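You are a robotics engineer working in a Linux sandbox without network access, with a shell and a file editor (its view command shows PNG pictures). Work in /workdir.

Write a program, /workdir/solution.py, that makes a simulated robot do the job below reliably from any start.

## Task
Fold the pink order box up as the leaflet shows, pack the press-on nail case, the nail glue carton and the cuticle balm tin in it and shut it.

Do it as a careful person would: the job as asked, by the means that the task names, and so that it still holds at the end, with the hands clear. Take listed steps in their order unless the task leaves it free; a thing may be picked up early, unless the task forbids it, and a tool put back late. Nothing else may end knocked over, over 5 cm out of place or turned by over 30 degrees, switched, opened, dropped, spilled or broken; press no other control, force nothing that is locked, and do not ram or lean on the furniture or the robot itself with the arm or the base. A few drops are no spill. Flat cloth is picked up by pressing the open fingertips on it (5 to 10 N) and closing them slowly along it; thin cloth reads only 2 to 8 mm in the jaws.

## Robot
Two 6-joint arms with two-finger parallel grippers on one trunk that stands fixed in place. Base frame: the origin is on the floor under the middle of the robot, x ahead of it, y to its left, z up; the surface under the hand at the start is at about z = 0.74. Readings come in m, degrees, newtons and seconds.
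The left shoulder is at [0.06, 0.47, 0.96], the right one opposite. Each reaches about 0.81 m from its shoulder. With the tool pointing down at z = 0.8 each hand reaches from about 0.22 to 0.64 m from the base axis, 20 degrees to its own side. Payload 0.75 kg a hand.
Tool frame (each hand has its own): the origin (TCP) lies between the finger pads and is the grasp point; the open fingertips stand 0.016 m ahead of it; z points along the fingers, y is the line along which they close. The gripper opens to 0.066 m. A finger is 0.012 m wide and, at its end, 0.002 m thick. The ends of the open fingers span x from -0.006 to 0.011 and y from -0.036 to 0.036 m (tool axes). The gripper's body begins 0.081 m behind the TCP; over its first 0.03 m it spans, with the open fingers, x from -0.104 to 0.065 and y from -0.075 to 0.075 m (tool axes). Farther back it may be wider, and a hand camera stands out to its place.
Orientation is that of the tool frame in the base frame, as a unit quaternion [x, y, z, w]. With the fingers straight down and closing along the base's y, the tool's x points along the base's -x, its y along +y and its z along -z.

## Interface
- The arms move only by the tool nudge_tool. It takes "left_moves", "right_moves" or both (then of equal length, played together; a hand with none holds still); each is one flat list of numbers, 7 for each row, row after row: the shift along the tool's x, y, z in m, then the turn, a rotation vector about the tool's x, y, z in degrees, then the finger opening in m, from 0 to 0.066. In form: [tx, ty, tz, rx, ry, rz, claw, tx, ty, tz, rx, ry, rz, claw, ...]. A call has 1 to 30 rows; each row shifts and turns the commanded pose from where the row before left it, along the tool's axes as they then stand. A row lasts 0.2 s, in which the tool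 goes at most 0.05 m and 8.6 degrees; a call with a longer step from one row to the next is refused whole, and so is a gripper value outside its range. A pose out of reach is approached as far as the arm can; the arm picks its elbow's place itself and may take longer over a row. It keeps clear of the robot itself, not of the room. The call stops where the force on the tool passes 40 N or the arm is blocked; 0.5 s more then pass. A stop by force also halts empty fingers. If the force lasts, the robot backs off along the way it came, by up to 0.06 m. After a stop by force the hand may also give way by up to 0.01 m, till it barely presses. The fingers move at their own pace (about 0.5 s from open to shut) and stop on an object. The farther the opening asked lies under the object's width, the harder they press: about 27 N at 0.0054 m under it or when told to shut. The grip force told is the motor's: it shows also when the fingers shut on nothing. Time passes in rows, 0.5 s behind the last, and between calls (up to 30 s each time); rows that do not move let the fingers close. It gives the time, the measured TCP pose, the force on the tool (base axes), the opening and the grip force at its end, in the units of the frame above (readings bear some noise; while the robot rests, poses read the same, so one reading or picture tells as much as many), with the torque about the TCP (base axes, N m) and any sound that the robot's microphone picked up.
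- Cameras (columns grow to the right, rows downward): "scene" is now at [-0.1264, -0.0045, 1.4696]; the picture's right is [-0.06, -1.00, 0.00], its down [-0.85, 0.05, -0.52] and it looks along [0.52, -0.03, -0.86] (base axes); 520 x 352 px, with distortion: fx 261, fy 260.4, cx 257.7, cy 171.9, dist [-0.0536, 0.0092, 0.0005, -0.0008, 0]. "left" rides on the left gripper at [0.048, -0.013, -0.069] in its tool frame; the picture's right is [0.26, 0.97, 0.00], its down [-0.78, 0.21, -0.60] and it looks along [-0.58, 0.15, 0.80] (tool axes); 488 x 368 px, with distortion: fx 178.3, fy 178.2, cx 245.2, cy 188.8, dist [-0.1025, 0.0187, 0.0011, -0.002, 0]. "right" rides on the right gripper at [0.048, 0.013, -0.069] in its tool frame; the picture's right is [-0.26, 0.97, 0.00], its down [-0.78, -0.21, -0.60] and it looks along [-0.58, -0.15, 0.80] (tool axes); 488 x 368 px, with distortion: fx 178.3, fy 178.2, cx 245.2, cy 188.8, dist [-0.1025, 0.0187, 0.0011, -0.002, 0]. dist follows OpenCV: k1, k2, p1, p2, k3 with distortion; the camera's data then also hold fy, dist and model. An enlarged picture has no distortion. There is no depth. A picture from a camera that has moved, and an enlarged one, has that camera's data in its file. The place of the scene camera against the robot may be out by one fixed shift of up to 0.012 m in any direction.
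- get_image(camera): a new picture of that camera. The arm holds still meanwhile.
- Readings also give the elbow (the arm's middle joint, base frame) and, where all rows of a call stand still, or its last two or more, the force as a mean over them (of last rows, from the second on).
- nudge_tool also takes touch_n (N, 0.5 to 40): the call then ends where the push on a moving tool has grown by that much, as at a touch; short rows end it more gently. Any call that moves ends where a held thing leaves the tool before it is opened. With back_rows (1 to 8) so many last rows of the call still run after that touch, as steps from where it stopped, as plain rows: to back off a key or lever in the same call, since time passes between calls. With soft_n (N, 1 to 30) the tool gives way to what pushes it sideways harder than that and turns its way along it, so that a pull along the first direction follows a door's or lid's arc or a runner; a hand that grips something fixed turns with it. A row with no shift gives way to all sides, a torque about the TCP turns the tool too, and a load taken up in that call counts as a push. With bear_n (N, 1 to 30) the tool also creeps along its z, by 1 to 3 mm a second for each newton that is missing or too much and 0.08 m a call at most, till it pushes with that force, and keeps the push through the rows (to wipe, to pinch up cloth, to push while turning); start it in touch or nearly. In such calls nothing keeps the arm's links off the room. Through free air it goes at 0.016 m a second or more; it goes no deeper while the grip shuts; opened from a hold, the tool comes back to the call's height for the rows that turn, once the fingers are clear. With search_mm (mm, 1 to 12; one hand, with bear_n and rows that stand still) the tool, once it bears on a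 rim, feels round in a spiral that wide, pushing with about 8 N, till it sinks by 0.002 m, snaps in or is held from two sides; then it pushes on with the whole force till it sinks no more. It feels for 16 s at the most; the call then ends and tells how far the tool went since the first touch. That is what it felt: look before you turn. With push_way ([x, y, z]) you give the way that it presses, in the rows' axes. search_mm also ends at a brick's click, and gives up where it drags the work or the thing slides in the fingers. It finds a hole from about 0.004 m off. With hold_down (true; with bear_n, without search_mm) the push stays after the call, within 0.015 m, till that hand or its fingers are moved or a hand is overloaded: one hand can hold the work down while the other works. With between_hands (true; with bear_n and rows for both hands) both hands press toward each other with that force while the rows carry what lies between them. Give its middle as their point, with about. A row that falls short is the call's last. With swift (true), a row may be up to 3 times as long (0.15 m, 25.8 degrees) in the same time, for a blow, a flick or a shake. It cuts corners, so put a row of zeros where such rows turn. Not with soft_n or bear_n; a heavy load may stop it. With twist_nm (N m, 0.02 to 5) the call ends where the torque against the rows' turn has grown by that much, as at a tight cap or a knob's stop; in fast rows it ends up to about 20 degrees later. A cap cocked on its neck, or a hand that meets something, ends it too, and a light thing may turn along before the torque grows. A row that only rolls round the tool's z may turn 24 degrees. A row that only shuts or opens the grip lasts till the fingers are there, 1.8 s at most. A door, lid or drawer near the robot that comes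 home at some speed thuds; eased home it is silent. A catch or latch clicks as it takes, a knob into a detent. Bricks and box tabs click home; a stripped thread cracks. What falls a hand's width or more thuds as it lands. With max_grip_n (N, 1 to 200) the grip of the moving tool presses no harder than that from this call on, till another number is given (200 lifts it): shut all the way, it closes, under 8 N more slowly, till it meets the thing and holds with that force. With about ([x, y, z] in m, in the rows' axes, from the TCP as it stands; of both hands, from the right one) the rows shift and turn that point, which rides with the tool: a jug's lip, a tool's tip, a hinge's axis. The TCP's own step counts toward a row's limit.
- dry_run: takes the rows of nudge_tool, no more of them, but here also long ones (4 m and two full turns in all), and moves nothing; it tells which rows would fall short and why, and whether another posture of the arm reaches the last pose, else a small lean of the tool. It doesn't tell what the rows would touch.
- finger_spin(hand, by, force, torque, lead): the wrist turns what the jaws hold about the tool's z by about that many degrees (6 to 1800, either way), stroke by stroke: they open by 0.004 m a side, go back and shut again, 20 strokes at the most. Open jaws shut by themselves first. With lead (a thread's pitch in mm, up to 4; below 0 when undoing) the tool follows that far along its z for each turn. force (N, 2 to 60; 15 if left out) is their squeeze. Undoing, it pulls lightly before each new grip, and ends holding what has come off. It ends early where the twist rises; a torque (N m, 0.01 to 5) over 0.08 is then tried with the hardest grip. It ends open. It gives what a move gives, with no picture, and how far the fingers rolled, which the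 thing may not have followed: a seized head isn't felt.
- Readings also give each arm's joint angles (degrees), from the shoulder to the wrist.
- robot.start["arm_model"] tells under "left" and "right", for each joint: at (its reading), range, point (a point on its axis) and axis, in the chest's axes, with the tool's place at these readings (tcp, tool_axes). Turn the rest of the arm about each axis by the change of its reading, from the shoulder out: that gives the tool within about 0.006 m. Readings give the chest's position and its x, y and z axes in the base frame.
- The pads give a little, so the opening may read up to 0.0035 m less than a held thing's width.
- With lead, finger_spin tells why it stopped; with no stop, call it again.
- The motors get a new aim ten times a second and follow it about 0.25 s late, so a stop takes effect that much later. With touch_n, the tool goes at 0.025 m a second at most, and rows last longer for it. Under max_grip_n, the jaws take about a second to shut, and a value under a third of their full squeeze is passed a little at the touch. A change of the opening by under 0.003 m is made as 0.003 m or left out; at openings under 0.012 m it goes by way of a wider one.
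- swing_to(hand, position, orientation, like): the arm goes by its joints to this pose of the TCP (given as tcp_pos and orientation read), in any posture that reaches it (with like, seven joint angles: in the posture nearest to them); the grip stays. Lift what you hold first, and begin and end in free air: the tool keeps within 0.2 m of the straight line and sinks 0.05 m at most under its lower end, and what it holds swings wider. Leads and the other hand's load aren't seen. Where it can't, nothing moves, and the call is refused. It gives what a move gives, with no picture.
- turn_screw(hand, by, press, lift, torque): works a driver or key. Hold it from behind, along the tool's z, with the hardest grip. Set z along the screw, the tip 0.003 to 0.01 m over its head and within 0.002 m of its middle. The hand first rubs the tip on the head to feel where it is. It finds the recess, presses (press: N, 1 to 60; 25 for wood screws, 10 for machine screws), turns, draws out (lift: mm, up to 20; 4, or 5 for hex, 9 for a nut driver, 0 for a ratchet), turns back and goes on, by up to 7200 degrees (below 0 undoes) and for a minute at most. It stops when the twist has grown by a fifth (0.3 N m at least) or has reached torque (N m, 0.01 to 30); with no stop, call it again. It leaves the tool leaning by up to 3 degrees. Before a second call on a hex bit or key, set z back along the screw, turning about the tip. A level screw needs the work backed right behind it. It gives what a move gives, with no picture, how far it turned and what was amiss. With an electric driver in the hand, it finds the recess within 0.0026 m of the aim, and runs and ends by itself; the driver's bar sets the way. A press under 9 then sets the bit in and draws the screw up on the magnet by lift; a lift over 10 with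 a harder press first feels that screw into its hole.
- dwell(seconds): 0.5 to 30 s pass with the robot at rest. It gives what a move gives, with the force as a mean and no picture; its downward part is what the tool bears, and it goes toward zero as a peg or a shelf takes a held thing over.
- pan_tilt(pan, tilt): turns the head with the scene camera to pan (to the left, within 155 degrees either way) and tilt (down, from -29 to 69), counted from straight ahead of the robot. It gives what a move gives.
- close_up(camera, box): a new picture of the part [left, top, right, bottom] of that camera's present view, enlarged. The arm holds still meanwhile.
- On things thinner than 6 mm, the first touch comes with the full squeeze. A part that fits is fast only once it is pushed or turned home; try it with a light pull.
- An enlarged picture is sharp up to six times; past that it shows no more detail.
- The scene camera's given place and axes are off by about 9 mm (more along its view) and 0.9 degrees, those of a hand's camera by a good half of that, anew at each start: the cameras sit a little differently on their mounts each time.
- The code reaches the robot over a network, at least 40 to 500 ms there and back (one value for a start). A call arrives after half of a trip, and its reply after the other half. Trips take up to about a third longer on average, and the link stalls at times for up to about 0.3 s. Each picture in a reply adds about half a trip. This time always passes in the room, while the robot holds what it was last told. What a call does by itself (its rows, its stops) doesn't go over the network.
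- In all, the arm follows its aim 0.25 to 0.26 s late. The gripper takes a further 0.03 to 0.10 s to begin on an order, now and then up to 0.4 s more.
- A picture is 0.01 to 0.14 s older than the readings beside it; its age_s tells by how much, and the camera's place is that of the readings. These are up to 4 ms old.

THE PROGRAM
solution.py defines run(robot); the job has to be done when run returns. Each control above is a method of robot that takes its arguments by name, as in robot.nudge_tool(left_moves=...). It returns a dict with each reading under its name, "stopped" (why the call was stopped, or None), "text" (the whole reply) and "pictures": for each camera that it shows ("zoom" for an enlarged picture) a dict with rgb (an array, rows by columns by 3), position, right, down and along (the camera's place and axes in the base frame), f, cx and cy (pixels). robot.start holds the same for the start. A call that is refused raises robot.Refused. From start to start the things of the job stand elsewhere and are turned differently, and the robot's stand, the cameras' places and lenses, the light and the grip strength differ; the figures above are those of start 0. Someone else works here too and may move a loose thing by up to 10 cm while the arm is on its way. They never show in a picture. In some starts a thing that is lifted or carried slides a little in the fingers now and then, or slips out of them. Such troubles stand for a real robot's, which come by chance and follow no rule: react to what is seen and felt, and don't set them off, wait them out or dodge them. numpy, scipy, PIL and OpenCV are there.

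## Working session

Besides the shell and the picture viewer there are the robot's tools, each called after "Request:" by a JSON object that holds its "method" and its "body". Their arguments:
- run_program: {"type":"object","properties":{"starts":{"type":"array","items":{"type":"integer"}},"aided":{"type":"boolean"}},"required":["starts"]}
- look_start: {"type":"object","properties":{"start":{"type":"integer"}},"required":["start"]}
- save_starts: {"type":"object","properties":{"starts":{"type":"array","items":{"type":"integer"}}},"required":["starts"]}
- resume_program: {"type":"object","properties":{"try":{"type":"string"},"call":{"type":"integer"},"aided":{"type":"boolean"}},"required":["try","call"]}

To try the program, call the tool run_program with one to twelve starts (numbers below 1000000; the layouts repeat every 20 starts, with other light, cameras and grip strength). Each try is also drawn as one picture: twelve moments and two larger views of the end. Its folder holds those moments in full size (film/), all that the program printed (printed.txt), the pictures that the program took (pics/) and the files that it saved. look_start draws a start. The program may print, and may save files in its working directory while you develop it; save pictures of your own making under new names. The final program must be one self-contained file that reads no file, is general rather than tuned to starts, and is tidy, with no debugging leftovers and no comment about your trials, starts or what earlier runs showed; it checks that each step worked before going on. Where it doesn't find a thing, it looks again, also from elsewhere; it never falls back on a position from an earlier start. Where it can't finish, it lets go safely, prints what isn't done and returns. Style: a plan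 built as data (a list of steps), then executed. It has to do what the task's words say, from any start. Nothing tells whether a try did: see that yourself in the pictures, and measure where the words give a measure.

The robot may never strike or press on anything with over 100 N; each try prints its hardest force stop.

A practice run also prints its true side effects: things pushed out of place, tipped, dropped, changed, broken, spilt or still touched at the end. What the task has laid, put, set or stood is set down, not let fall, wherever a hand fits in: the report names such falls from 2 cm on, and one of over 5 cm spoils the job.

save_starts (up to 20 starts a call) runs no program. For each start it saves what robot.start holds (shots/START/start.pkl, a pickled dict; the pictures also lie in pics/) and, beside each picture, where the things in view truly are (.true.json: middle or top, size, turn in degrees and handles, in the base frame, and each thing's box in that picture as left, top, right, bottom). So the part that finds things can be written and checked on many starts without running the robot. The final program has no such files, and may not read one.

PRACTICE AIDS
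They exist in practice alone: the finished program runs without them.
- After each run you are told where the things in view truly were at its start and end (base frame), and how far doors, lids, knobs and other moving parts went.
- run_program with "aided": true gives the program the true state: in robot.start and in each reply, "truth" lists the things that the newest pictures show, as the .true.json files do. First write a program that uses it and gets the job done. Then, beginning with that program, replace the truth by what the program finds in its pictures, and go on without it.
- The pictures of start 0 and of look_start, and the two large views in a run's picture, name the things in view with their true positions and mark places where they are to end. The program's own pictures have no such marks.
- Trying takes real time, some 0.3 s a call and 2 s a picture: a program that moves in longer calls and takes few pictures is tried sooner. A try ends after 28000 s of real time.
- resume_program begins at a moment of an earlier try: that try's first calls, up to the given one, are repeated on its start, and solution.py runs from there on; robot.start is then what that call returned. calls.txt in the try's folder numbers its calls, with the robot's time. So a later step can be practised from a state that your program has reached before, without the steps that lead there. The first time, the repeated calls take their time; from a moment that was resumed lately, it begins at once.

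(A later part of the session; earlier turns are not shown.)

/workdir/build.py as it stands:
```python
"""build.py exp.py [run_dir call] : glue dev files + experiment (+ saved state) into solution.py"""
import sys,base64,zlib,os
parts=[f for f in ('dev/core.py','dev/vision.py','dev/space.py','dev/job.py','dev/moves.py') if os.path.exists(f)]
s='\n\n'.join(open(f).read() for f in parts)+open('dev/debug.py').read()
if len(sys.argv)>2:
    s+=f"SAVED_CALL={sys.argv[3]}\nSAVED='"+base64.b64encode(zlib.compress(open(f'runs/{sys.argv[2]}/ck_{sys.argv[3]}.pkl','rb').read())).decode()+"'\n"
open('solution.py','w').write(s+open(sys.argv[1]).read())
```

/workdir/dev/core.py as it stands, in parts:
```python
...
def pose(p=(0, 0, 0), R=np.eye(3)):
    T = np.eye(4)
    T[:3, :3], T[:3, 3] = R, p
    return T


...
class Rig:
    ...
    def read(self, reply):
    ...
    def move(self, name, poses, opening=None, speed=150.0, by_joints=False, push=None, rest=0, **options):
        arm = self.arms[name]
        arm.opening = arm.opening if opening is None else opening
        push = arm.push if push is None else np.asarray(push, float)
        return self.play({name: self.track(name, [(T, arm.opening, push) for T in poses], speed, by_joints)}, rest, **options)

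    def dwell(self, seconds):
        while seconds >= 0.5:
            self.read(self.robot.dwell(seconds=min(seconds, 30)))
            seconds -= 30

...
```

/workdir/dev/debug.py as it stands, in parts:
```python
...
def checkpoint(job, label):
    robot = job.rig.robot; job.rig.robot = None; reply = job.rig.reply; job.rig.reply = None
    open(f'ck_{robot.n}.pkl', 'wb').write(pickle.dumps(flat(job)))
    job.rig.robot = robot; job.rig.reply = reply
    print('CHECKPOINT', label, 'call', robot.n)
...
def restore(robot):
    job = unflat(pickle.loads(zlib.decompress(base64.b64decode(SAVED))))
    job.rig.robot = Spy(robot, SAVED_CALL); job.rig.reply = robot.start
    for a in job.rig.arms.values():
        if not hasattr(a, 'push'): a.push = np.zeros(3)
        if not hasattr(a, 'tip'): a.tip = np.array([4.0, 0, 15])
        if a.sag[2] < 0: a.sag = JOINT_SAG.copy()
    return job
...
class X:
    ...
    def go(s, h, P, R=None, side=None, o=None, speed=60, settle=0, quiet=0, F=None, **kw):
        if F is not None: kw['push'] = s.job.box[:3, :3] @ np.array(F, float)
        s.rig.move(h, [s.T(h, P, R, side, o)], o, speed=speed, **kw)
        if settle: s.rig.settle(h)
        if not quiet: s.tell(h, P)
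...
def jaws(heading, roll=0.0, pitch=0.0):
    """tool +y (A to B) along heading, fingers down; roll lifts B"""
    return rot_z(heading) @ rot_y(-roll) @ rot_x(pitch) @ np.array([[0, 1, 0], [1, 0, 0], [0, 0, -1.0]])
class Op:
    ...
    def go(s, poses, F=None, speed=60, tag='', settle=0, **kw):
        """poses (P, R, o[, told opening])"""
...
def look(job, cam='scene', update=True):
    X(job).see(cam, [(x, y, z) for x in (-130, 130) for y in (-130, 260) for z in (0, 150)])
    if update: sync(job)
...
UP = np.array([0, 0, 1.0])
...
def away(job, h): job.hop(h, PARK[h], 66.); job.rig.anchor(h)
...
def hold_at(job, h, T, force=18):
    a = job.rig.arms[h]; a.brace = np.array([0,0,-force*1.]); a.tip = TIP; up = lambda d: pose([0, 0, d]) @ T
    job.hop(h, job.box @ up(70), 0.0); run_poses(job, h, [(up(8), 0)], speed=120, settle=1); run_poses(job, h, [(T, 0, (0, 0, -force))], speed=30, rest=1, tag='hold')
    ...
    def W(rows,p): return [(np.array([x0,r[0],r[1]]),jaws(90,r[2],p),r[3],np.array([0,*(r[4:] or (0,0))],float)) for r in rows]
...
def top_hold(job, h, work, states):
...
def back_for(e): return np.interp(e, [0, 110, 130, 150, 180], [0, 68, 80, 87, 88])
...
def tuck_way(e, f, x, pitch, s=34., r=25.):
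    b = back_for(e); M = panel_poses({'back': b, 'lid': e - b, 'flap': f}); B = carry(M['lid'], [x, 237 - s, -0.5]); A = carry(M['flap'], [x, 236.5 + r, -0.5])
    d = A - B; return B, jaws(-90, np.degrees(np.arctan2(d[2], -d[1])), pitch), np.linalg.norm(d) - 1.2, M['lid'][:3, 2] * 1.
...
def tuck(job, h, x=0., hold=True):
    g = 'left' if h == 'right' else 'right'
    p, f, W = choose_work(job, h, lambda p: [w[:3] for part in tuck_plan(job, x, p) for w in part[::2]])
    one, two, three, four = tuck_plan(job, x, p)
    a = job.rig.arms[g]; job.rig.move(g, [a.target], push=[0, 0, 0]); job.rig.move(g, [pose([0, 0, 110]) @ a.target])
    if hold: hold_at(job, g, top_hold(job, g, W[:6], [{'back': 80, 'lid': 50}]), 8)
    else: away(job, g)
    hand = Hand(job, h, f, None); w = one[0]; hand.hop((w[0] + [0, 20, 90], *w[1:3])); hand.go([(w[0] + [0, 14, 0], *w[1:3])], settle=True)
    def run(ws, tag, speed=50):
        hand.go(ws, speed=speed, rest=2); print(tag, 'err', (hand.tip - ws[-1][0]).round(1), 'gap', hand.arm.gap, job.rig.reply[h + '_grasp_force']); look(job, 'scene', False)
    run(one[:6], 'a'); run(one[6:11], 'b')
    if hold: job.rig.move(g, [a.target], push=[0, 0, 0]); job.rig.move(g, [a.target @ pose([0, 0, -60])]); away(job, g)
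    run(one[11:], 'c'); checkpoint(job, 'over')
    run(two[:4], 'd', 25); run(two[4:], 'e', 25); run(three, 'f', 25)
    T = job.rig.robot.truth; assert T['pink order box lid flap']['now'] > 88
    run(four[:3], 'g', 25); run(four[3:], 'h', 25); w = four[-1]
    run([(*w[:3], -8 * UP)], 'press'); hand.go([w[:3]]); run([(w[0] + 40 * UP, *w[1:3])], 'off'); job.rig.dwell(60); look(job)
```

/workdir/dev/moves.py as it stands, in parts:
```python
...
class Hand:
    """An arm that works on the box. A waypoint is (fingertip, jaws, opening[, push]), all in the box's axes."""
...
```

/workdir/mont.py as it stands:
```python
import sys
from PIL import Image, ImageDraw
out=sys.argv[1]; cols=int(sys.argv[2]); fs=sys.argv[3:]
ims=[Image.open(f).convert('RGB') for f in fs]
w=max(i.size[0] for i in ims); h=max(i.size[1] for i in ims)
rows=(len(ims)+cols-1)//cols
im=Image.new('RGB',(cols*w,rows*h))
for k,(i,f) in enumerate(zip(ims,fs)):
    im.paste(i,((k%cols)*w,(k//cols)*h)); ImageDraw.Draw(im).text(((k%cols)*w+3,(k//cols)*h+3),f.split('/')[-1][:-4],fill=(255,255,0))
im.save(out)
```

```bash
cd /workdir && sed -n 215,375p dev/debug.py
```

```text
        c, s = cs(th); along, normal = c * y - s * x, s * y + c * x
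        depth = (47 - z) / -R[2, 2]; pts = np.array([(4 + a * (5 + 0.31 * d), -(b * (1.4 + 0.31 * d) + 0.1 * d - 0.6), -d) for a in (-1, 1) for b in (0, 1) for d in (0, depth)]) - lowtip(R, -1, 0) * [1, 0, 0]
        P = C + r * along + normal * (1.5 + np.max(-(pts @ R.T) @ normal))
        return P, R, float(np.clip(83 + np.interp(th, [60, 100], [12, 0]) - P @ x, 0, 66))
    pitch, flip = pick(job, h, lambda p: [way(th, jaws(heading, 0, p)) for th in (0, 90, top)], pitches); R = jaws(heading, 0, pitch)
    start = way(0, R)[0] + 18 * x
    op = Op(job, h, [(start, R, 0)], flip); op.hop(start + 55 * UP, R, 0); op.go([(start, R, 0)])
    op.go([way(th, R) for th in np.arange(0, 101, 8)], tag='100', max_grip_n=200); look(job, h, False)
    op.go([way(th, R) for th in np.linspace(105, top, 10)], tag='top', rest=2); look(job, h, False)
    if wait: job.rig.robot.dwell(seconds=wait)
    op.go([way(th, R) for th in np.linspace(top - 10, 75, 9)]); P, _, o = way(75, R); op.go([(P + 4 * y + 55 * UP, R, o)])
def run_poses(job, h, poses, speed=60, tag='', settle=0, **kw):
    rig = job.rig; a = rig.arms[h]; B = job.box[:3, :3]
    ok = rig.play({h: rig.track(h, [(job.box @ p[0], p[1], B @ np.array(p[2], float) if len(p) > 2 else a.push) for p in poses], speed)}, **kw)
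    if settle: rig.settle(h)
    if tag: print(' ', tag, 'err', (B.T @ (a.tool[:3, 3] - a.target[:3, 3])).round(1), 'rot', (B.T @ turn_of(a.tool[:3, :3] @ a.target[:3, :3].T)).round(1), 'F', (B.T @ a.force).round(0), 'gap %.1f' % a.gap)
    return ok
def score(job, h, Ts, o=30):
    a = job.rig.arms[h]; Ts = [job.box @ T for T in Ts]; qs = np.array([a.joints_for(T) for T in Ts])
    jump = np.abs(np.diff(qs, axis=0)).max() if len(qs) > 1 else 0
    return (min(a.slack(q) for q in qs) - 99 * (jump > 120), min(plate_gap(carry(T, hand_points(o))) for T in Ts))
GRIPPER_BODY = hand_points(0)[hand_points(0)[:, 2] < -60]
def raised_points(angles):
    poses = panel_poses(angles); pts = np.vstack([carry(poses[n], edge_samples(n, 10, 'c-')[0] - [0, 0, 1.5]) for n in CREASES if len(edge_samples(n, 10, 'c-')[0])])
    return pts[pts[:, 2] > 8]
def choose_hold(job, h, work, spots, states=None):
    """work: [(T in box frame, opening)] of the other hand"""
    a = job.rig.arms[h]; V = [(s, az, t, sp) for s in spots for t in (0, 10, 18, 25, 32, 38) for az in (range(0, 360, 20) if t else [0]) for sp in range(0, 360, 30)]
    Ts = np.array([pose(np.r_[s, 3.] - R @ TIP, R) for s, az, t, sp in V for R in [aim(az, t, sp)]])
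    W = job.box @ Ts; slack = a.slack(a.joints_for(W)); ok = slack > 2; Ts, W, slack = Ts[ok], W[ok], slack[ok]; V = [v for v, k in zip(V, ok) if k]
    if not len(V): raise Trouble('no hold')
    other = shut_hand_gap(Ts, np.vstack([carry(T, hand_points(o, 30)) for T, o in work]))
    walls = shut_hand_gap(Ts, np.vstack([raised_points(dict(job.angles, **s)) for s in (states or [{}])] + [[(0, 0, 999)]]))
    plate = plate_gap(carry(W, hand_points(0))); low = carry(Ts, GRIPPER_BODY)[..., 2].min(1)
    m = np.stack([2 * slack, other - 5, walls * 1.5, plate - 5, low - 10], 1); v = np.minimum(m.min(1), 25) + 0.05 * np.minimum(m, 40).sum(1) - 0.1 * np.array([x[2] for x in V])
    k = v.argmax(); print('   hold', V[k], 'slack,other,walls,plate,low', np.array([slack[k], other[k], walls[k], plate[k], low[k]]).round()); return Ts[k], v[k]
def hold_at(job, h, T, force=18):
    a = job.rig.arms[h]; a.brace = np.array([0,0,-force*1.]); a.tip = TIP; up = lambda d: pose([0, 0, d]) @ T
    job.hop(h, job.box @ up(70), 0.0); run_poses(job, h, [(up(8), 0)], speed=120, settle=1); run_poses(job, h, [(T, 0, (0, 0, -force))], speed=30, rest=1, tag='hold')
def ear_pose(sx, sy, phi, flip, up=0, s=82, r=40, z=33):
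    side = 'left' if sx < 0 else 'right'; name = f"{side} {'front' if sy < 0 else 'back'} ear"
    zt = np.array([-sx, 0, 0.]); yt = np.array([0, 0, 1 - 2. * flip]); R = np.stack([np.cross(yt, zt), yt, zt], 1)
    return panel_poses({side + ' side': s, name: phi})[name] @ pose(np.array([sx * (81.5 + z + up), sy * (63.2 + r), 1.5]) - R @ [4, 0, 15], R)

def twist_ear(job, h, sx, sy, spots, top=158, wait=10):
    g = 'left' if h == 'right' else 'right'; side = 'left' if sx < 0 else 'right'; name = f"{side} {'front' if sy < 0 else 'back'} ear"
    at = lambda p, f, up=0, s=min(87, job.angles[side + ' side']): ear_pose(sx, sy, p, f, up, s); p0, s0 = job.angles[name], job.angles[side + ' side']
    sc = [score(job, h, [at(p, f) for p in np.linspace(p0, top, 8)], 20) for f in (0, 1)]; print(name, np.round(sc))
    f = int(np.argmax([min(s[0], s[1], 15) for s in sc]))
    hold_at(job, g, choose_hold(job, g, [(at(p, f, u), 20) for p in np.linspace(p0, top, 9) for u in (0, 45)], spots)[0])
    job.rig.arms[h].tip = np.array([4., 0, 15])
    job.hop(h, job.box @ at(p0, f, 50, s0), 20.); run_poses(job, h, [(at(p0, f, 0, s0), 20)], settle=1)
    job.rig.grip(h, 0, max_grip_n=200)
    run_poses(job, h, [(at(p, f), 0) for p in np.arange(p0, top + 1, 5.5)], tag='top', rest=1)
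    if wait: job.rig.robot.dwell(seconds=wait)
    run_poses(job, h, [(at(p, f), 0) for p in np.linspace(top - 5, 90, 12)]); job.rig.grip(h, 20); run_poses(job, h, [(at(90, f, 45), 20)])
    unhold(job, g); away(job, h); away(job, g); look(job)
def tip_pose(P, R, o, flip):
    """P: tip of the finger on the -y side of R"""
    R = R @ rot_z(180 * flip); return pose(np.array(P, float) - R @ lowtip(R, 1 if flip else -1, o), R)
def choose_work(job, h, maker, pitches=(0, 8, -8, 15, -15, 22, -22)):
    best = None
    for pitch in pitches:
        for flip in (0, 1):
            W = [(tip_pose(*p[:3], flip), p[2]) for p in maker(pitch)]; a = job.rig.arms[h]
            Ts = job.box @ np.array([w[0] for w in W]); qs = a.joints_for(Ts)
            sc = (a.slack(qs).min() - 99 * (np.abs(np.diff(qs, axis=0)).max() > 120), min(plate_gap(carry(T, hand_points(w[1]))) for T, w in zip(Ts, W)))
            v = min(sc[0], sc[1], 10) - abs(pitch) * 0.2 - 1e-3 * np.abs(qs[:, 5]).max()
            if best is None or v > best[0]: best = (v, pitch, flip, sc, W)
    print('   work', best[1:3], np.round(best[3])); return best[1], best[2], best[4]
def go(job, h, flip, poses, **kw):
    job.rig.arms[h].tip = tipoff(1 if flip else -1, poses[0][2])
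    return run_poses(job, h, [(tip_pose(*p[:3], flip), *p[2:]) for p in poses], **kw)
def tip_now(job, h, flip):
    a = job.rig.arms[h]; M = inverse(job.box) @ a.tool; return carry(M, lowtip(M, 1 if flip else -1, a.gap))
def friction_lift(job, h, flip, C, u, L, k, R, preload, top=34, release=True):
    rad = lambda th: u * cs(th)[0] + UP * cs(th)[1]; tan = lambda th: rad(th + 90); out = C + (L + 5.6) * u - 1.3 * UP
    go(job, h, flip, [(out + 8 * UP, R, 66)], settle=1)
    go(job, h, flip, [(out, R, 66, -6 * UP)], speed=30, rest=1, tag='down'); dz = (tip_now(job, h, flip) - out)[2] * UP
    go(job, h, flip, [(out - 5 * u + dz, R, 58, -preload * u - 2 * UP)], speed=30, rest=3, tag='edge', max_grip_n=200)
    go(job, h, flip, [(C + dz + (L + 0.6) * rad(th) - 1.2 * tan(th), R, 58, -preload * rad(th / 2) + min(th, 14 + 0.4 * (th - 14)) * k / L * tan(th)) for th in (1, 2, 4, 6, *np.arange(9, top + 1, 3.))], rest=1, tag='lifted'); peek(job, h)
    if not release: return dz
    go(job, h, flip, [(C + dz + (L + 0.6) * rad(th), R, 58, -3 * rad(th)) for th in (0.8 * top, 0.55 * top)] + [(C + dz + (L + 6) * rad(0.45 * top), R, 66, 0 * UP)]); peek(job, h)
    return dz
def fold_panel(job, h, name, at, heading, L, k, top, wait, spots, tilt=10, preload=8, finish=True):
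    g = 'left' if h == 'right' else 'right'
    u = rot_z(heading)[:, 0]; C = np.r_[at, 1.5]; r = L - 10; rad = lambda th: u * cs(th)[0] + UP * cs(th)[1]; tan = lambda th: rad(th + 90)
    def way(th, pitch, dz=0):
        t = np.interp(th, [20, 70], [2.4, tilt]); psi = min(t + 5.7, 90 - th); edge = C + L * rad(th) - 2 * tan(th); d = min(10, (edge[2] - 1.5) / max(cs(psi)[0], 0.1))
        return edge - d * rad(90 - psi) + dz, jaws(heading + 180, t, pitch), float(np.interp(th, [45, 90], [58, 36]))
    out = C + (L + 5.6) * u - 1.3 * UP
    p, f, W = choose_work(job, h, lambda p: [(out, jaws(heading + 180, 2.4, p), 66)] + [way(th, p) for th in np.linspace(20, top, 7)])
    hold_at(job, g, choose_hold(job, g, W + [(pose([0, 0, 50]) @ T, o) for T, o in W[::3]], spots, [{name: a} for a in (0, 90, 120, top)])[0])
    R = jaws(heading + 180, 2.4, p); th0 = job.angles[name]; dz = 0
    job.hop(h, job.box @ tip_pose((out if th0 < 20 else way(th0 - 12, p)[0]) + 60 * UP, R, 66, f), 66.)
    for attempt in range(4):
        if job.angles[name] > 6: break
        dz = friction_lift(job, h, f, C, u, L, k, R, preload, 38)
    th0 = job.angles[name]
    if th0 < 6: raise Trouble('no lift')
    force = lambda th: (8 + 0.4 * th) * k / np.interp(th, [60, 85], [L, r]) * tan(th) - np.interp(th, [30, 60], [4, 0]) * rad(th)
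    go(job, h, f, [(out + 2.5 * UP + dz, R, 66) if th0 < 20 else way(th0 - 12, p)], settle=1)
    go(job, h, f, [(*way(th, p, dz), force(th) * (th > th0) - 3 * u * (th == th0 < 20)) for th in np.linspace(th0, top, 26)], rest=2, tag='swept', max_grip_n=200); peek(job, h)
    if wait: job.rig.read(job.rig.robot.dwell(seconds=wait)); peek(job, h)
    go(job, h, f, [(*way(th, p)[:2], 36, 0 * UP) for th in np.arange(top - 10, 0.6 * top - 25, -10)]); P, R, o = way(0.6 * top - 25, p); go(job, h, f, [(P + 10 * u + 60 * UP, R, 36)])
    unhold(job, g); away(job, h); away(job, g); look(job)
def front(job):
    h='left'; x0=0.
    u=np.array([0,-1.,0]); C=np.array([x0,-66.6,1.5]); L=97.2
    def W(rows,p): return [(np.array([x0,r[0],r[1]]),jaws(90,r[2],p),r[3],np.array([0,*(r[4:] or (0,0))],float)) for r in rows]
    curl=[(-161,3,2.4,66,4,0),(-155,13,5,66,4,1),(-147,25,8,66,4,1),(-137,37,8,66,3,1),(-122,48,5,66,2,1),(-105,55,2.4,66,2,0),(-92,52,2.4,66,2,-1),(-85,46,2.4,66,1,-1)]
    back=[(-100,58,2.4,66),(-135,55,10,66),(-130,20,18,66),(-122,4,18,66)]
    sweep=[(-114,4,18,66,4,0),(-111,9,18,66,4,4),(-106,16,21,66,4,5),(-100,23,24,66,4,5),(-92,29,27,66,5,4),(-84,34,30,66,6,3),(-76,37,33,66,7,1),(-68.1,39,36,66,8,-1)]
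    roll=[(-68.1,z,r,o,f,g) for z,r,o,f,g in ((39,36,43,8,-1),(30,32,42,8,-4),(28,20,39,7,-6),(27,8,36,5,-7),(24,2,31,3,-7),(20,0,24,2,-6),(16,0,16,0,-5),(14.5,0,9,0,-3))]
    p,f,Ws=choose_work(job,h,lambda p:W([(-170,0,2.4,66)]+curl+back+sweep+roll,p))
    hold_at(job,'right',choose_hold(job,'right',Ws,[(x,y) for x in (-50,0,50) for y in (20,35)])[0])
    R=jaws(90,2.4,p); out=C+(L+5.6)*u
    job.hop(h,job.box@tip_pose(out+60*UP,R,66,f),66.)
    for k in range(3):
        friction_lift(job,h,f,np.array([x0,-114,1.5]),u,49.8,4,R,7,42)
        if job.angles['top']>6: break
    go(job,h,f,[(out+3*UP,R,66)],settle=1)
    go(job,h,f,W(curl[:6],p),tag='c1'); peek(job,h)
    if job.angles['top']<20: return
    go(job,h,f,W(curl[6:],p),tag='c2',rest=1); peek(job,h)
    job.rig.robot.dwell(seconds=10)
    go(job,h,f,W(back,p),settle=1); peek(job,h)
    a=job.rig.arms['right']; job.rig.move('right',[a.target],push=job.box[:3,:3]@[0,-5,-18])
    checkpoint(job,'curled')
    go(job,h,f,W(sweep[:4],p),tag='s1',speed=40); peek(job,h)
    go(job,h,f,W(sweep[4:],p),tag='s2',speed=40,rest=2); peek(job,h)
    checkpoint(job,'front up')
    for i,j in ((0,1),(1,2),(2,4),(4,6),(6,8)):
        go(job,h,f,W(roll[i:j],p),tag=f'r{j}',speed=30,rest=2); peek(job,h)
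    job.rig.grip(h,0); print(job.rig.arms[h].gap); peek(job,h)
    job.rig.grip(h,30); peek(job,h)
    checkpoint(job,'rolled')
def carry2(job, h, places):
    a = job.rig.arms[h]; path = [np.array(job.place)]
    for p in places: path += list(np.linspace(path[-1], p, 5)[1:])
    Bs = np.array([on_table(*p) for p in path]); best = None
    for at, heading in (((-81.5, 0), 180), ((81.5, 0), 0), ((0, -63.2), 90)):
        for pitch in (0, 10, -10, 20, -20):
            for flip in (0, 1):
                R = jaws(heading, 0, pitch) @ rot_z(180 * flip); T = pose(np.r_[at, 23.] - R @ TIP, R); W = Bs @ T; q = a.joints_for(W)
                v = min(2 * a.slack(q).min() - 99 * (np.abs(np.diff(q, axis=0)).max() > 90), plate_gap(carry(W, hand_points(36))).min(), 30) - 0.2 * abs(pitch)
                if best is None or v > best[0]: best = (v, at, pitch, flip, T)
    print('carry', best[:4]); T = best[4]; a.tip = TIP
    job.hop(h, job.box @ pose([0, 0, 60]) @ T, 36.); run_poses(job, h, [(T, 36)], settle=1); job.rig.grip(h, 0, max_grip_n=200)
    job.rig.move(h, list(Bs @ pose([0, 0, 3]) @ T), speed=70, rest=1); job.place = path[-1]; job.rig.settle(h)
    job.rig.grip(h, 36); run_poses(job, h, [(pose([0, 0, 60]) @ T, 36)]); away(job, h); look(job)
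def fold2(job, h, name, c, top, wait, spots):
    g = 'left' if h == 'right' else 'right'
    p, f, W = choose_work(job, h, lambda p: [c.beside(p)] + [c.behind(p, th)[:3] for th in np.linspace(20, top, 7)])
    hold_at(job, g, choose_hold(job, g, W + [(pose([0, 0, 50]) @ T, o) for T, o in W[::3]], spots, [{name: a} for a in (0, 90, 120, top)])[0])
    hand = Hand(job, h, f, g); hand.hop(c.beside(p, 60)); felt = c
    try:
        if job.angles[name] < 12: felt = c.lift(hand, p); peek(job, h); print('felt', felt.at - c.at)
        felt.sweep(hand, p, job.angles[name], top, wait)
    except Trouble as e: print(e); peek(job, h); unhold(job, h)
    unhold(job, g); away(job, h); away(job, g); look(job)
```

```bash
cd /workdir && cat runs/064_start5/calls.txt | tail -40 | cut -c1-200; ls runs/064_start5 runs/064_start5/pics
```

```text
520 1186.2 s nudge_tool
521 1186.5 s close_up
522 1217.3 s dwell
523 1217.5 s get_image
524 1221.3 s nudge_tool
525 1223.2 s nudge_tool
526 1225.9 s nudge_tool
527 1226.2 s close_up
528 1231.5 s nudge_tool
529 1233.4 s nudge_tool
530 1234.5 s nudge_tool
531 1235.7 s nudge_tool
532 1236.8 s nudge_tool
533 1238.7 s nudge_tool
534 1242.9 s nudge_tool
535 1243.1 s close_up
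536 1246.9 s dwell
537 1249.8 s nudge_tool
538 1250.0 s close_up
539 1251.6 s nudge_tool
540 1253.2 s nudge_tool
541 1253.4 s close_up
542 1255.8 s nudge_tool
543 1257.1 s nudge_tool
544 1258.4 s nudge_tool
545 1259.3 s nudge_tool
546 1260.2 s nudge_tool
547 1264.0 s nudge_tool
548 1266.3 s nudge_tool
549 1267.5 s nudge_tool
550 1268.6 s nudge_tool
551 1269.7 s nudge_tool
552 1270.9 s nudge_tool
553 1274.4 s nudge_tool
554 1274.6 s close_up
555 1277.9 s nudge_tool
556 1278.1 s close_up
557 1279.2 s nudge_tool
558 1280.1 s nudge_tool
559 1281.5 s nudge_tool
runs/064_start5:
calls.txt
ck_541.pkl
film
film.png
pics
printed.txt
solution.py

runs/064_start5/pics:
609_zoom.json
609_zoom.png
617_zoom.json
617_zoom.png
620_zoom.json
620_zoom.png
623_zoom.json
623_zoom.png
636_zoom.json
636_zoom.png
638_zoom.json
638_zoom.png
```

```bash
cd /workdir && cat > e.py <<'E'
def run(robot):
    job=restore(robot)
    away(job,'right')
    tuck(job,'right')
E
python3 build.py e.py 064_start5 541
```

```text
(no output)
```

Request:
{"method": "resume_program", "body": {"try": "064_start5", "call": 541, "aided": true}}

```text
start 5: the program ran to its end; ended at 1389 s after 47 calls; force stops 0; side effects: order box front is still touched; order box lid is still touched; picture: runs/065_start5/film.png
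truly, at the start (base frame, m): pink order box middle [0.327, -0.139, 0.741], turned -146.0 degrees; press-on nail case middle [0.509, -0.004, 0.756], turned -132.0 degrees; pink order box inside top [0.328, -0.14, 0.743], turned -146.0 degrees; nail glue carton middle [0.45, 0.05, 0.756], turned -132.0 degrees; cuticle balm tin middle [0.394, 0.1, 0.756], turned -132.0 degrees; pink order box left front ear middle [0.362, -0.003, 0.741], turned to -0.0 degrees (shut 90.0, open 0.0); order board middle [0.45, 0.05, 0.744], turned -132.0 degrees; pink order box back wall middle [0.378, -0.214, 0.741], turned to -0.0 degrees (shut 90.0, open 0.0); pink order box right side middle [0.24, -0.198, 0.741], turned to -0.0 degrees (shut 90.0, open 0.0); pink order box front wall middle [0.276, -0.064, 0.741], turned to -0.0 degrees (shut 90.0, open 0.0); pink order box inner wall middle [0.246, -0.02, 0.741], turned to 0.0 degrees (shut 90.0, open 0.0); pink order box left side middle [0.414, -0.08, 0.741], turned to -0.0 degrees (shut 90.0, open 0.0); pink order box wall top middle [0.261, -0.042, 0.741], turned to -0.0 degrees (shut 90.0, open 0.0); pink order box right back ear middle [0.29, -0.272, 0.741], turned to 0.0 degrees (shut 90.0, open 0.0); pink order box right front ear middle [0.188, -0.121, 0.741], turned to -0.0 degrees (shut 90.0, open 0.0); pink order box left back ear middle [0.464, -0.154, 0.741], turned to 0.0 degrees (shut 90.0, open 0.0)
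truly, at the end (base frame, m): pink order box middle [0.279, 0.007, 0.747], turned -158.0 degrees; press-on nail case middle [0.509, 0.0, 0.756], turned -136.0 degrees; pink order box inside top [0.279, 0.005, 0.749], turned -158.0 degrees; nail glue carton middle [0.453, 0.057, 0.756], turned -136.0 degrees; cuticle balm tin middle [0.4, 0.109, 0.756], turned -135.0 degrees; pink order box lid middle [0.31, -0.084, 0.842], turned to 53.8 degrees (shut 90.0, open 0.0); pink order box lid flap middle [0.299, -0.064, 0.912], turned to 58.5 degrees (shut 90.0, open 0.0); pink order box right lid wing middle [0.232, -0.096, 0.84], turned to 88.6 degrees (shut 90.0, open 0.0); pink order box back wall middle [0.309, -0.072, 0.765], turned to 39.3 degrees (shut 90.0, open 0.0); pink order box left back ear middle [0.352, -0.031, 0.776], turned to 90.2 degrees (shut 90.0, open 0.0); pink order box right back ear middle [0.249, -0.072, 0.77], turned to 89.8 degrees (shut 90.0, open 0.0); pink order box left side middle [0.353, 0.037, 0.774], turned to 88.8 degrees (shut 90.0, open 0.0); pink order box right side middle [0.202, -0.023, 0.767], turned to 90.3 degrees (shut 90.0, open 0.0); pink order box wall top middle [0.253, 0.067, 0.792], turned to 81.7 degrees (shut 90.0, open 0.0); pink order box inner wall middle [0.255, 0.063, 0.769], turned to 97.3 degrees (shut 90.0, open 0.0); pink order box front wall middle [0.253, 0.069, 0.768], turned to 89.4 degrees (shut 90.0, open 0.0)
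truly, parts that move: pink order box left front ear turns from 90 (shut) to 0 (open) degrees: -0 at the start, -0 to -0 on the way, -0 at the end; pink order box back wall turns from 90 (shut) to 0 (open) degrees: -0 at the start, -0 to 70.4 on the way, 39.3 at the end; pink order box right side turns from 90 (shut) to 0 (open) degrees: -0 at the start, -0 to 90.3 on the way, 90.3 at the end; pink order box front wall turns from 90 (shut) to 0 (open) degrees: -0 at the start, -0 to 90.6 on the way, 89.4 at the end; pink order box inner wall turns from 90 (shut) to 0 (open) degrees: 0 at the start, 0 to 97.5 on the way, 97.3 at the end; pink order box left side turns from 90 (shut) to 0 (open) degrees: -0 at the start, -0 to 88.9 on the way, 88.8 at the end; pink order box wall top turns from 90 (shut) to 0 (open) degrees: -0 at the start, -0 to 81.7 on the way, 81.7 at the end; pink order box right back ear turns from 90 (shut) to 0 (open) degrees: 0 at the start, 0 to 89.9 on the way, 89.8 at the end
   work (0, 0) [22. 42.]
   top hold (-25, 60, 38, 315) slack,other,walls,plate [20. 25. 25. 73.]
  hold err [-0.8 -0.2  1.2] rot [-0.1 -0.2  0.2] F [ 1. -7. 13.] gap 0.0
a err [-0.1  0.3 -0.2] gap 66.0 0.2
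   SEE 559 scene box [0.321, -0.11, 0.741] -158.0 tilt 0; lid flap 58.3; wall top 81.6; inner wall 97.5; front wall 90.6; lid 39.3; left lid wing 88.9; right lid wing 88.6; left side 88.8; right front ear 90.1; back wall 48.8; left back ear 90.2
b err [-1.   1.6 -0. ] gap 66.0 0.0
   SEE 561 scene lid 49.5; back wall 69.9; right side 90.3
c err [-0.4  1.2 -0.1] gap 66.0 0.1
   SEE 567 scene box [0.277, -0.014, 0.741] -158.0 tilt 0; lid 40.8; back wall 51.0; right back ear 89.9
CHECKPOINT over call 567
d err [ 0.7 -1.2 -0.2] gap 47.1 0.5
   SEE 569 scene box [0.276, -0.014, 0.742] -158.0 tilt 0; lid flap 66.9; lid 45.5; back wall 52.1
e err [ 0.2 -1.3  0.4] gap 37.3 0.0
   SEE 571 scene box [0.276, -0.014, 0.741] -158.0 tilt 0; lid flap 83.5; lid 54.2
f err [-0.8 -1.3  0.2] gap 37.5 0.9
   SEE 573 scene lid flap 91.6; lid 69.9; back wall 46.0
g err [-2.5  3.8 -0.8] gap 51.7 0.1
   SEE 575 scene box [0.276, 0.001, 0.743] -160.0 tilt 1; lid flap 80.3; lid 64.8; back wall 34.7
h err [-4.7 10.6 -0.3] gap 52.900000000000006 3.7
   SEE 577 scene box [0.275, 0.004, 0.743] -159.0 tilt 1; lid flap 77.8; lid 79.5; back wall 17.5
press err [-4.  11.8 -4.4] gap 52.2 1.9
   SEE 579 scene lid 84.2; back wall 12.8
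   # 580 ['stopped in row 3 (right hand): the held thing left the tool; the commanded pose is now the measured one']
   # 582 ['stopped in row 4 (right hand): the held thing left the tool; the commanded pose is now the measured one']
off err [-1.   0.9 -0.9] gap 51.7 0.1
   SEE 585 scene box [0.277, 0.007, 0.746] -160.0 tilt 2; lid flap 58.5; lid 53.8; back wall 39.3
   SEE 588 scene box [0.279, 0.007, 0.747] -158.0 tilt 3
   moved [  -3.4 -125. ] -1.2 now [ 270.6    8.6 -159.1]
```

```bash
cd /workdir && python3 - <<'E'
s=open('dev/debug.py').read()
s=s.replace("if hold: hold_at(job, g, top_hold(job, g, W[:6], [{'back': 80, 'lid': 50}]), 8)","if hold: hold_at(job, g, top_hold(job, g, W, [{'back': back_for(e), 'lid': e - back_for(e), 'flap': fl} for e, fl in ((130, 58), (140, 58), (150, 58), (154, 80), (158, 105))]), 8)")
s=s.replace("    if hold: job.rig.move(g, [a.target], push=[0, 0, 0]); job.rig.move(g, [a.target @ pose([0, 0, -60])]); away(job, g)\n","")
open('dev/debug.py','w').write(s)
E
python3 build.py e.py 064_start5 541
```

```text
(no output)
```

Request:
{"method": "resume_program", "body": {"try": "064_start5", "call": 541, "aided": true}}

```text
start 5: the program crashed; ended at 1296 s after 25 calls; force stops 0; side effects: order box front is still touched; order box roll is still touched; order box lid is still touched; order box flap is still touched; picture: runs/066_start5/film.png
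truly, at the start (base frame, m): pink order box middle [0.327, -0.139, 0.741], turned -146.0 degrees; press-on nail case middle [0.509, -0.004, 0.756], turned -132.0 degrees; pink order box inside top [0.328, -0.14, 0.743], turned -146.0 degrees; nail glue carton middle [0.45, 0.05, 0.756], turned -132.0 degrees; cuticle balm tin middle [0.394, 0.1, 0.756], turned -132.0 degrees; pink order box left front ear middle [0.362, -0.003, 0.741], turned to -0.0 degrees (shut 90.0, open 0.0); order board middle [0.45, 0.05, 0.744], turned -132.0 degrees; pink order box back wall middle [0.378, -0.214, 0.741], turned to -0.0 degrees (shut 90.0, open 0.0); pink order box right side middle [0.24, -0.198, 0.741], turned to -0.0 degrees (shut 90.0, open 0.0); pink order box front wall middle [0.276, -0.064, 0.741], turned to -0.0 degrees (shut 90.0, open 0.0); pink order box inner wall middle [0.246, -0.02, 0.741], turned to 0.0 degrees (shut 90.0, open 0.0); pink order box left side middle [0.414, -0.08, 0.741], turned to -0.0 degrees (shut 90.0, open 0.0); pink order box wall top middle [0.261, -0.042, 0.741], turned to -0.0 degrees (shut 90.0, open 0.0); pink order box right back ear middle [0.29, -0.272, 0.741], turned to 0.0 degrees (shut 90.0, open 0.0); pink order box right front ear middle [0.188, -0.121, 0.741], turned to -0.0 degrees (shut 90.0, open 0.0); pink order box left back ear middle [0.464, -0.154, 0.741], turned to 0.0 degrees (shut 90.0, open 0.0)
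truly, at the end (base frame, m): pink order box middle [0.324, -0.109, 0.741], turned -160.0 degrees; press-on nail case middle [0.509, -0.004, 0.756], turned -132.0 degrees; pink order box inside top [0.324, -0.111, 0.743], turned -160.0 degrees; cuticle balm tin middle [0.394, 0.1, 0.756], turned -132.0 degrees; pink order box lid flap middle [0.306, -0.059, 0.809], turned to 87.6 degrees (shut 90.0, open 0.0); pink order box wall top middle [0.302, -0.05, 0.789], turned to 81.6 degrees (shut 90.0, open 0.0); pink order box front wall middle [0.301, -0.046, 0.765], turned to 90.3 degrees (shut 90.0, open 0.0); pink order box inner wall middle [0.303, -0.053, 0.766], turned to 97.4 degrees (shut 90.0, open 0.0); pink order box lid middle [0.328, -0.12, 0.808], turned to 76.2 degrees (shut 90.0, open 0.0); pink order box right lid wing middle [0.252, -0.139, 0.792], turned to 88.1 degrees (shut 90.0, open 0.0); pink order box left side middle [0.401, -0.081, 0.765], turned to 88.8 degrees (shut 90.0, open 0.0); pink order box right side middle [0.247, -0.137, 0.765], turned to 90.3 degrees (shut 90.0, open 0.0); pink order box back wall middle [0.347, -0.173, 0.765], turned to 85.3 degrees (shut 90.0, open 0.0); pink order box right back ear middle [0.294, -0.187, 0.765], turned to 89.3 degrees (shut 90.0, open 0.0); pink order box left back ear middle [0.398, -0.15, 0.765], turned to 89.2 degrees (shut 90.0, open 0.0); order board middle [0.45, 0.05, 0.744], turned -132.0 degrees
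truly, parts that move: pink order box left front ear turns from 90 (shut) to 0 (open) degrees: -0 at the start, -0 to -0 on the way, -0 at the end; pink order box back wall turns from 90 (shut) to 0 (open) degrees: -0 at the start, -0 to 85.3 on the way, 85.3 at the end; pink order box right side turns from 90 (shut) to 0 (open) degrees: -0 at the start, -0 to 90.3 on the way, 90.3 at the end; pink order box front wall turns from 90 (shut) to 0 (open) degrees: -0 at the start, -0 to 90.5 on the way, 90.3 at the end; pink order box inner wall turns from 90 (shut) to 0 (open) degrees: 0 at the start, 0 to 97.5 on the way, 97.4 at the end; pink order box left side turns from 90 (shut) to 0 (open) degrees: -0 at the start, -0 to 88.8 on the way, 88.8 at the end; pink order box wall top turns from 90 (shut) to 0 (open) degrees: -0 at the start, -0 to 81.6 on the way, 81.6 at the end; pink order box right back ear turns from 90 (shut) to 0 (open) degrees: 0 at the start, 0 to 89.9 on the way, 89.3 at the end
   work (0, 0) [22. 42.]
   top hold (-25, 45, 45, 180) slack,other,walls,plate [23. -8.  4. 83.]
  hold err [-0.  -0.3  1.2] rot [-0.   0.1  0.2] F [  2. -10.  16.] gap 0.0
a err [-0.2  0.6 -1.7] gap 66.0 0.4
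   SEE 557 scene box [0.322, -0.11, 0.741] -158.0 tilt 0; lid flap 58.3; wall top 81.6; front wall 90.5; inner wall 97.5; lid 39.5; left lid wing 88.9; right lid wing 88.6; left side 88.8; back wall 48.9; left back ear 90.2; right back ear 89.9
b err [ 0.1  0.4 -1.2] gap 66.0 0.9
   SEE 559 scene lid 49.1; back wall 71.1; right side 90.3
c err [-1.6  8.5  3.5] gap 66.0 0.6
   SEE 561 scene box [0.323, -0.11, 0.741] -158.0 tilt 0; lid flap 49.9; front wall 89.3; lid 64.7; back wall 82.5; left back ear 88.9
CHECKPOINT over call 561
d err [-2.7  3.   4.9] gap 48.300000000000004 2.5
   SEE 563 scene box [0.324, -0.109, 0.741] -160.0 tilt 0; lid flap 69.7; lid 68.1; back wall 83.6
e err [ 1.9 -5.  -1.7] gap 37.0 0.2
   SEE 565 scene lid flap 87.4; front wall 90.1; lid 75.8; back wall 85.2; right back ear 89.3
   # 566 ['right hand out of reach, approached as far as the arm can: row 3 (row 3: the arm would meet the other arm; short by 0.004 m and 2.0 degrees)']
Traceback (most recent call last):
  File "solution.py", line 1411, in run
    tuck(job,'right')
    ~~~~^^^^^^^^^^^^^
  File "solution.py", line 1402, in tuck
    run(two[:4], 'd', 25); run(two[4:], 'e', 25); run(three, 'f', 25)
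                                                  ~~~^^^^^^^^^^^^^^^^
  File "solution.py", line 1399, in run
    hand.go(ws, speed=speed, rest=2); print(tag, 'err', (hand.tip - ws[-1][0]).round(1), 'gap', hand.arm.gap, job.rig.reply[h + '_grasp_force']); look(job, 'scene', False)
    ~~~~~~~^^^^^^^^^^^^^^^^^^^^^^^^^
  File "solution.py", line 791, in go
    raise Trouble(f"the {self.name} hand was stopped")
<run_path>.Trouble: the right hand was stopped
```

```bash
cd /workdir && ls runs/066_start5/pics/*.png && python3 mont.py v/m.png 3 runs/066_start5/pics/*.png
```

```text
runs/066_start5/pics/625_zoom.png
runs/066_start5/pics/641_zoom.png
runs/066_start5/pics/643_zoom.png
runs/066_start5/pics/645_zoom.png
runs/066_start5/pics/647_zoom.png
runs/066_start5/pics/649_zoom.png
```

View /workdir/v/m.png

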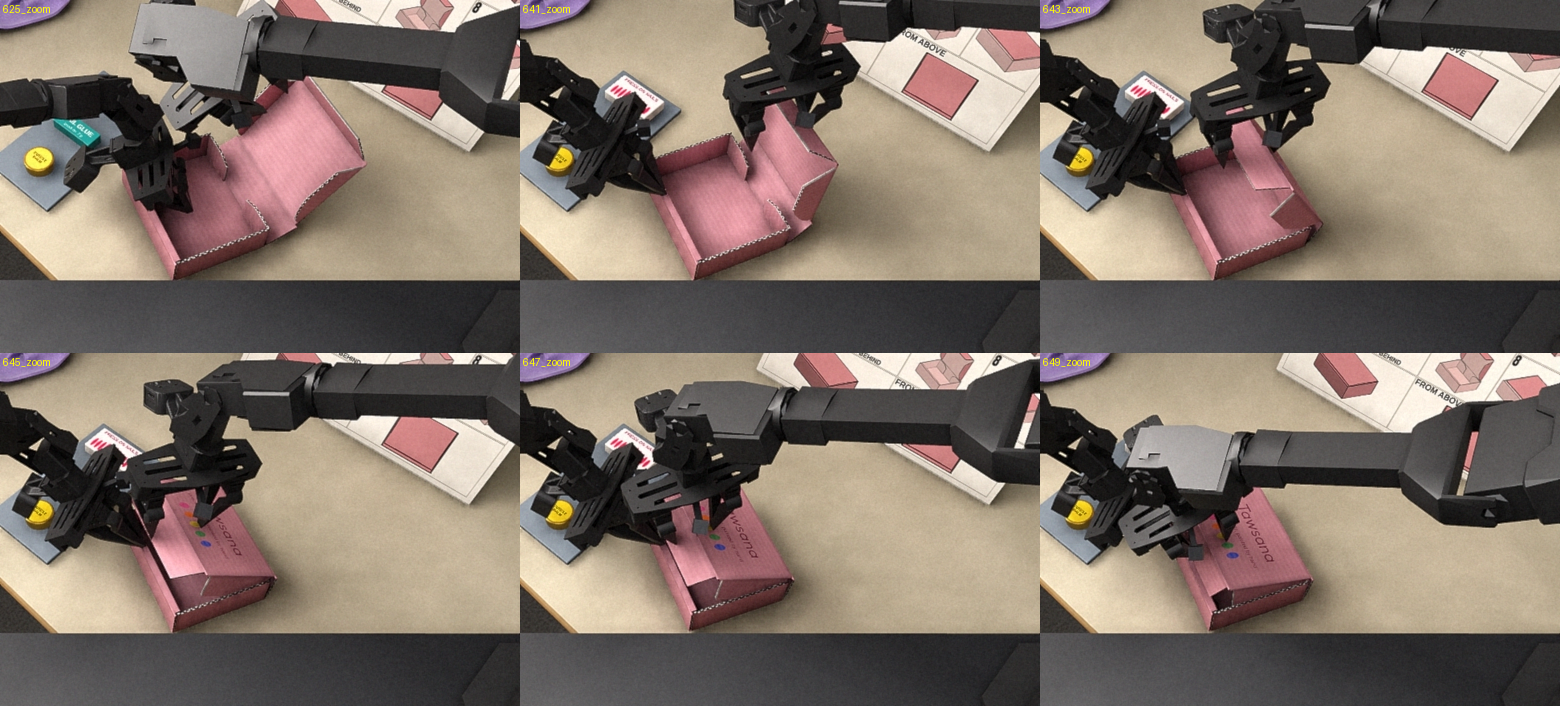

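```bash
cd /workdir && cat > e.py <<'E'
def run(robot):
    job=restore(robot); h,g='right','left'; x=0.; p=0; hand=Hand(job,h,0,None); a=job.rig.arms[g]
    def run(ws, tag, speed=30):
        hand.go(ws, speed=speed, rest=2); print(tag, 'err', (hand.tip - ws[-1][0]).round(1), 'gap', hand.arm.gap, job.rig.reply[h + '_grasp_force']); look(job, 'scene', False)
    run([tuck_way(e,f,x,p) for e,f in zip(np.linspace(149,152,5),np.linspace(55,90,5))],'d')
    job.rig.move(g, [a.target], push=[0, 0, 0]); job.rig.move(g, [a.target @ pose([0, 0, -60])]); look(job,'scene',False)
    job.rig.move(g, [a.target @ pose([0, 0, -60])])
    for f in (100,110,120):
        run([tuck_way(154,f,x,p)],f'f{f}')
        if job.rig.robot.truth['pink order box lid flap']['now']>101: break
    run([tuck_way(e,f,x,p) for e in (157,160,163)],'in')
    checkpoint(job,'in')
    B=lambda e: tuck_way(e,f,x,p)[0]
    w=tuck_way(163,f,x,p)
    run([(B(164),w[1],w[2]+8,-1*UP),(B(166),jaws(-90,-20,p),48,-1*UP)],'open')
    run([(B(e),jaws(-90,r,p),o,-F*UP) for e,r,o,F in ((168,-10,52,1),(170,0,52,1),(173,6,52,2),(176,8,52,2),(180,8,52,3))],'down')
    w=(B(180),jaws(-90,8,p),52.)
    run([(*w,-8*UP)],'press'); checkpoint(job,'pressed'); hand.go([w]); run([(w[0]+40*UP,*w[1:])],'off'); job.rig.dwell(60); look(job)
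E
python3 build.py e.py 066_start5 561
```

```text
(no output)
```

Request:
{"method": "resume_program", "body": {"try": "066_start5", "call": 561, "aided": true}}

```text
start 5: the program ran to its end; ended at 1377 s after 26 calls; force stops 0; side effects: order box lid is still touched; picture: runs/067_start5/film.png
truly, at the start (base frame, m): pink order box middle [0.327, -0.139, 0.741], turned -146.0 degrees; press-on nail case middle [0.509, -0.004, 0.756], turned -132.0 degrees; pink order box inside top [0.328, -0.14, 0.743], turned -146.0 degrees; nail glue carton middle [0.45, 0.05, 0.756], turned -132.0 degrees; cuticle balm tin middle [0.394, 0.1, 0.756], turned -132.0 degrees; pink order box left front ear middle [0.362, -0.003, 0.741], turned to -0.0 degrees (shut 90.0, open 0.0); order board middle [0.45, 0.05, 0.744], turned -132.0 degrees; pink order box back wall middle [0.378, -0.214, 0.741], turned to -0.0 degrees (shut 90.0, open 0.0); pink order box right side middle [0.24, -0.198, 0.741], turned to -0.0 degrees (shut 90.0, open 0.0); pink order box front wall middle [0.276, -0.064, 0.741], turned to -0.0 degrees (shut 90.0, open 0.0); pink order box inner wall middle [0.246, -0.02, 0.741], turned to 0.0 degrees (shut 90.0, open 0.0); pink order box left side middle [0.414, -0.08, 0.741], turned to -0.0 degrees (shut 90.0, open 0.0); pink order box wall top middle [0.261, -0.042, 0.741], turned to -0.0 degrees (shut 90.0, open 0.0); pink order box right back ear middle [0.29, -0.272, 0.741], turned to 0.0 degrees (shut 90.0, open 0.0); pink order box right front ear middle [0.188, -0.121, 0.741], turned to -0.0 degrees (shut 90.0, open 0.0); pink order box left back ear middle [0.464, -0.154, 0.741], turned to 0.0 degrees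 (shut 90.0, open 0.0)
truly, at the end (base frame, m): pink order box middle [0.328, -0.119, 0.741], turned -159.0 degrees; press-on nail case middle [0.509, -0.004, 0.756], turned -132.0 degrees; pink order box inside top [0.329, -0.12, 0.743], turned -159.0 degrees; nail glue carton middle [0.45, 0.05, 0.756], turned -132.0 degrees; cuticle balm tin middle [0.394, 0.1, 0.756], turned -132.0 degrees; pink order box lid flap middle [0.306, -0.061, 0.838], turned to 13.3 degrees (shut 90.0, open 0.0); pink order box wall top middle [0.305, -0.059, 0.789], turned to 86.4 degrees (shut 90.0, open 0.0); pink order box lid middle [0.333, -0.132, 0.812], turned to 72.7 degrees (shut 90.0, open 0.0); pink order box inner wall middle [0.306, -0.063, 0.766], turned to 92.7 degrees (shut 90.0, open 0.0); pink order box front wall middle [0.304, -0.056, 0.765], turned to 89.4 degrees (shut 90.0, open 0.0); pink order box right lid wing middle [0.257, -0.151, 0.797], turned to 88.5 degrees (shut 90.0, open 0.0); pink order box left side middle [0.404, -0.089, 0.765], turned to 89.0 degrees (shut 90.0, open 0.0); pink order box right side middle [0.252, -0.148, 0.765], turned to 90.3 degrees (shut 90.0, open 0.0); pink order box back wall middle [0.353, -0.183, 0.765], turned to 84.7 degrees (shut 90.0, open 0.0); pink order box left back ear middle [0.403, -0.158, 0.765], turned to 89.2 degrees (shut 90.0, open 0.0); pink order box right back ear middle [0.3, -0.198, 0.765], turned to 89.8 degrees (shut 90.0, open 0.0)
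truly, parts that move: pink order box left front ear turns from 90 (shut) to 0 (open) degrees: -0 at the start, -0 to -0 on the way, -0 at the end; pink order box back wall turns from 90 (shut) to 0 (open) degrees: -0 at the start, -0 to 90.6 on the way, 84.7 at the end; pink order box right side turns from 90 (shut) to 0 (open) degrees: -0 at the start, -0 to 90.3 on the way, 90.3 at the end; pink order box front wall turns from 90 (shut) to 0 (open) degrees: -0 at the start, -0 to 90.5 on the way, 89.4 at the end; pink order box inner wall turns from 90 (shut) to 0 (open) degrees: 0 at the start, 0 to 97.5 on the way, 92.7 at the end; pink order box left side turns from 90 (shut) to 0 (open) degrees: -0 at the start, -0 to 89 on the way, 89 at the end; pink order box wall top turns from 90 (shut) to 0 (open) degrees: -0 at the start, -0 to 86.4 on the way, 86.4 at the end; pink order box right back ear turns from 90 (shut) to 0 (open) degrees: 0 at the start, 0 to 90.1 on the way, 89.8 at the end
d err [-1.1 -1.4 -0.3] gap 43.5 0.1
   SEE 563 scene box [0.324, -0.109, 0.741] -160.0 tilt 0; lid flap 76.5; wall top 81.6; front wall 89.8; inner wall 97.4; lid 69.9; left lid wing 88.8; right lid wing 88.5; left side 88.8; right side 90.3; back wall 84.1; right back ear 89.2
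   SEE 566 scene lid flap 74.6
f100 err [ 1.6 -3.  -1.9] gap 40.5 0.2
   SEE 569 scene box [0.324, -0.114, 0.741] -159.0 tilt 0; lid flap 71.7; lid 73.6; back wall 84.9
f110 err [ 1.5 -3.1 -1.8] gap 36.6 0.1
   SEE 571 scene box [0.325, -0.117, 0.741] -159.0 tilt 0; lid flap 70.9; lid 74.4
f120 err [ 1.7 -2.5 -1.8] gap 32.7 0.4
   SEE 573 scene box [0.328, -0.122, 0.741] -159.0 tilt 0; lid flap 69.0; lid 75.1
in err [ 1.5 -2.6 -2. ] gap 32.4 0.1
   SEE 575 scene box [0.328, -0.124, 0.741] -158.0 tilt 0; lid flap 65.2; lid 81.5; back wall 86.1
CHECKPOINT in call 575
open err [ 0.1  0.7 -5.7] gap 48.300000000000004 0.3
   SEE 577 scene box [0.329, -0.123, 0.741] -159.0 tilt 0; lid flap 55.1; lid 83.7; back wall 87.8; left back ear 89.4
down err [0.3 0.8 3.6] gap 52.400000000000006 0.7
   SEE 579 scene box [0.329, -0.122, 0.741] -159.0 tilt 0; lid flap 8.5; wall top 82.4; inner wall 96.6; lid 87.5; back wall 90.6; right back ear 90.1
press err [0.3 1.2 2.3] gap 52.2 0.2
   SEE 581 scene lid flap -10.5; wall top 86.1; inner wall 93.0; lid 88.5
CHECKPOINT pressed call 581
off err [ 0.2  1.8 -4.3] gap 52.2 0.4
   SEE 584 scene box [0.328, -0.119, 0.741] -159.0 tilt 0; lid flap 13.3; lid 75.7; back wall 85.3
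   SEE 587 scene lid 72.7; back wall 84.7
   moved [-2.9 11.7] -1.2 now [ 321.6 -118.1 -159.1]
```

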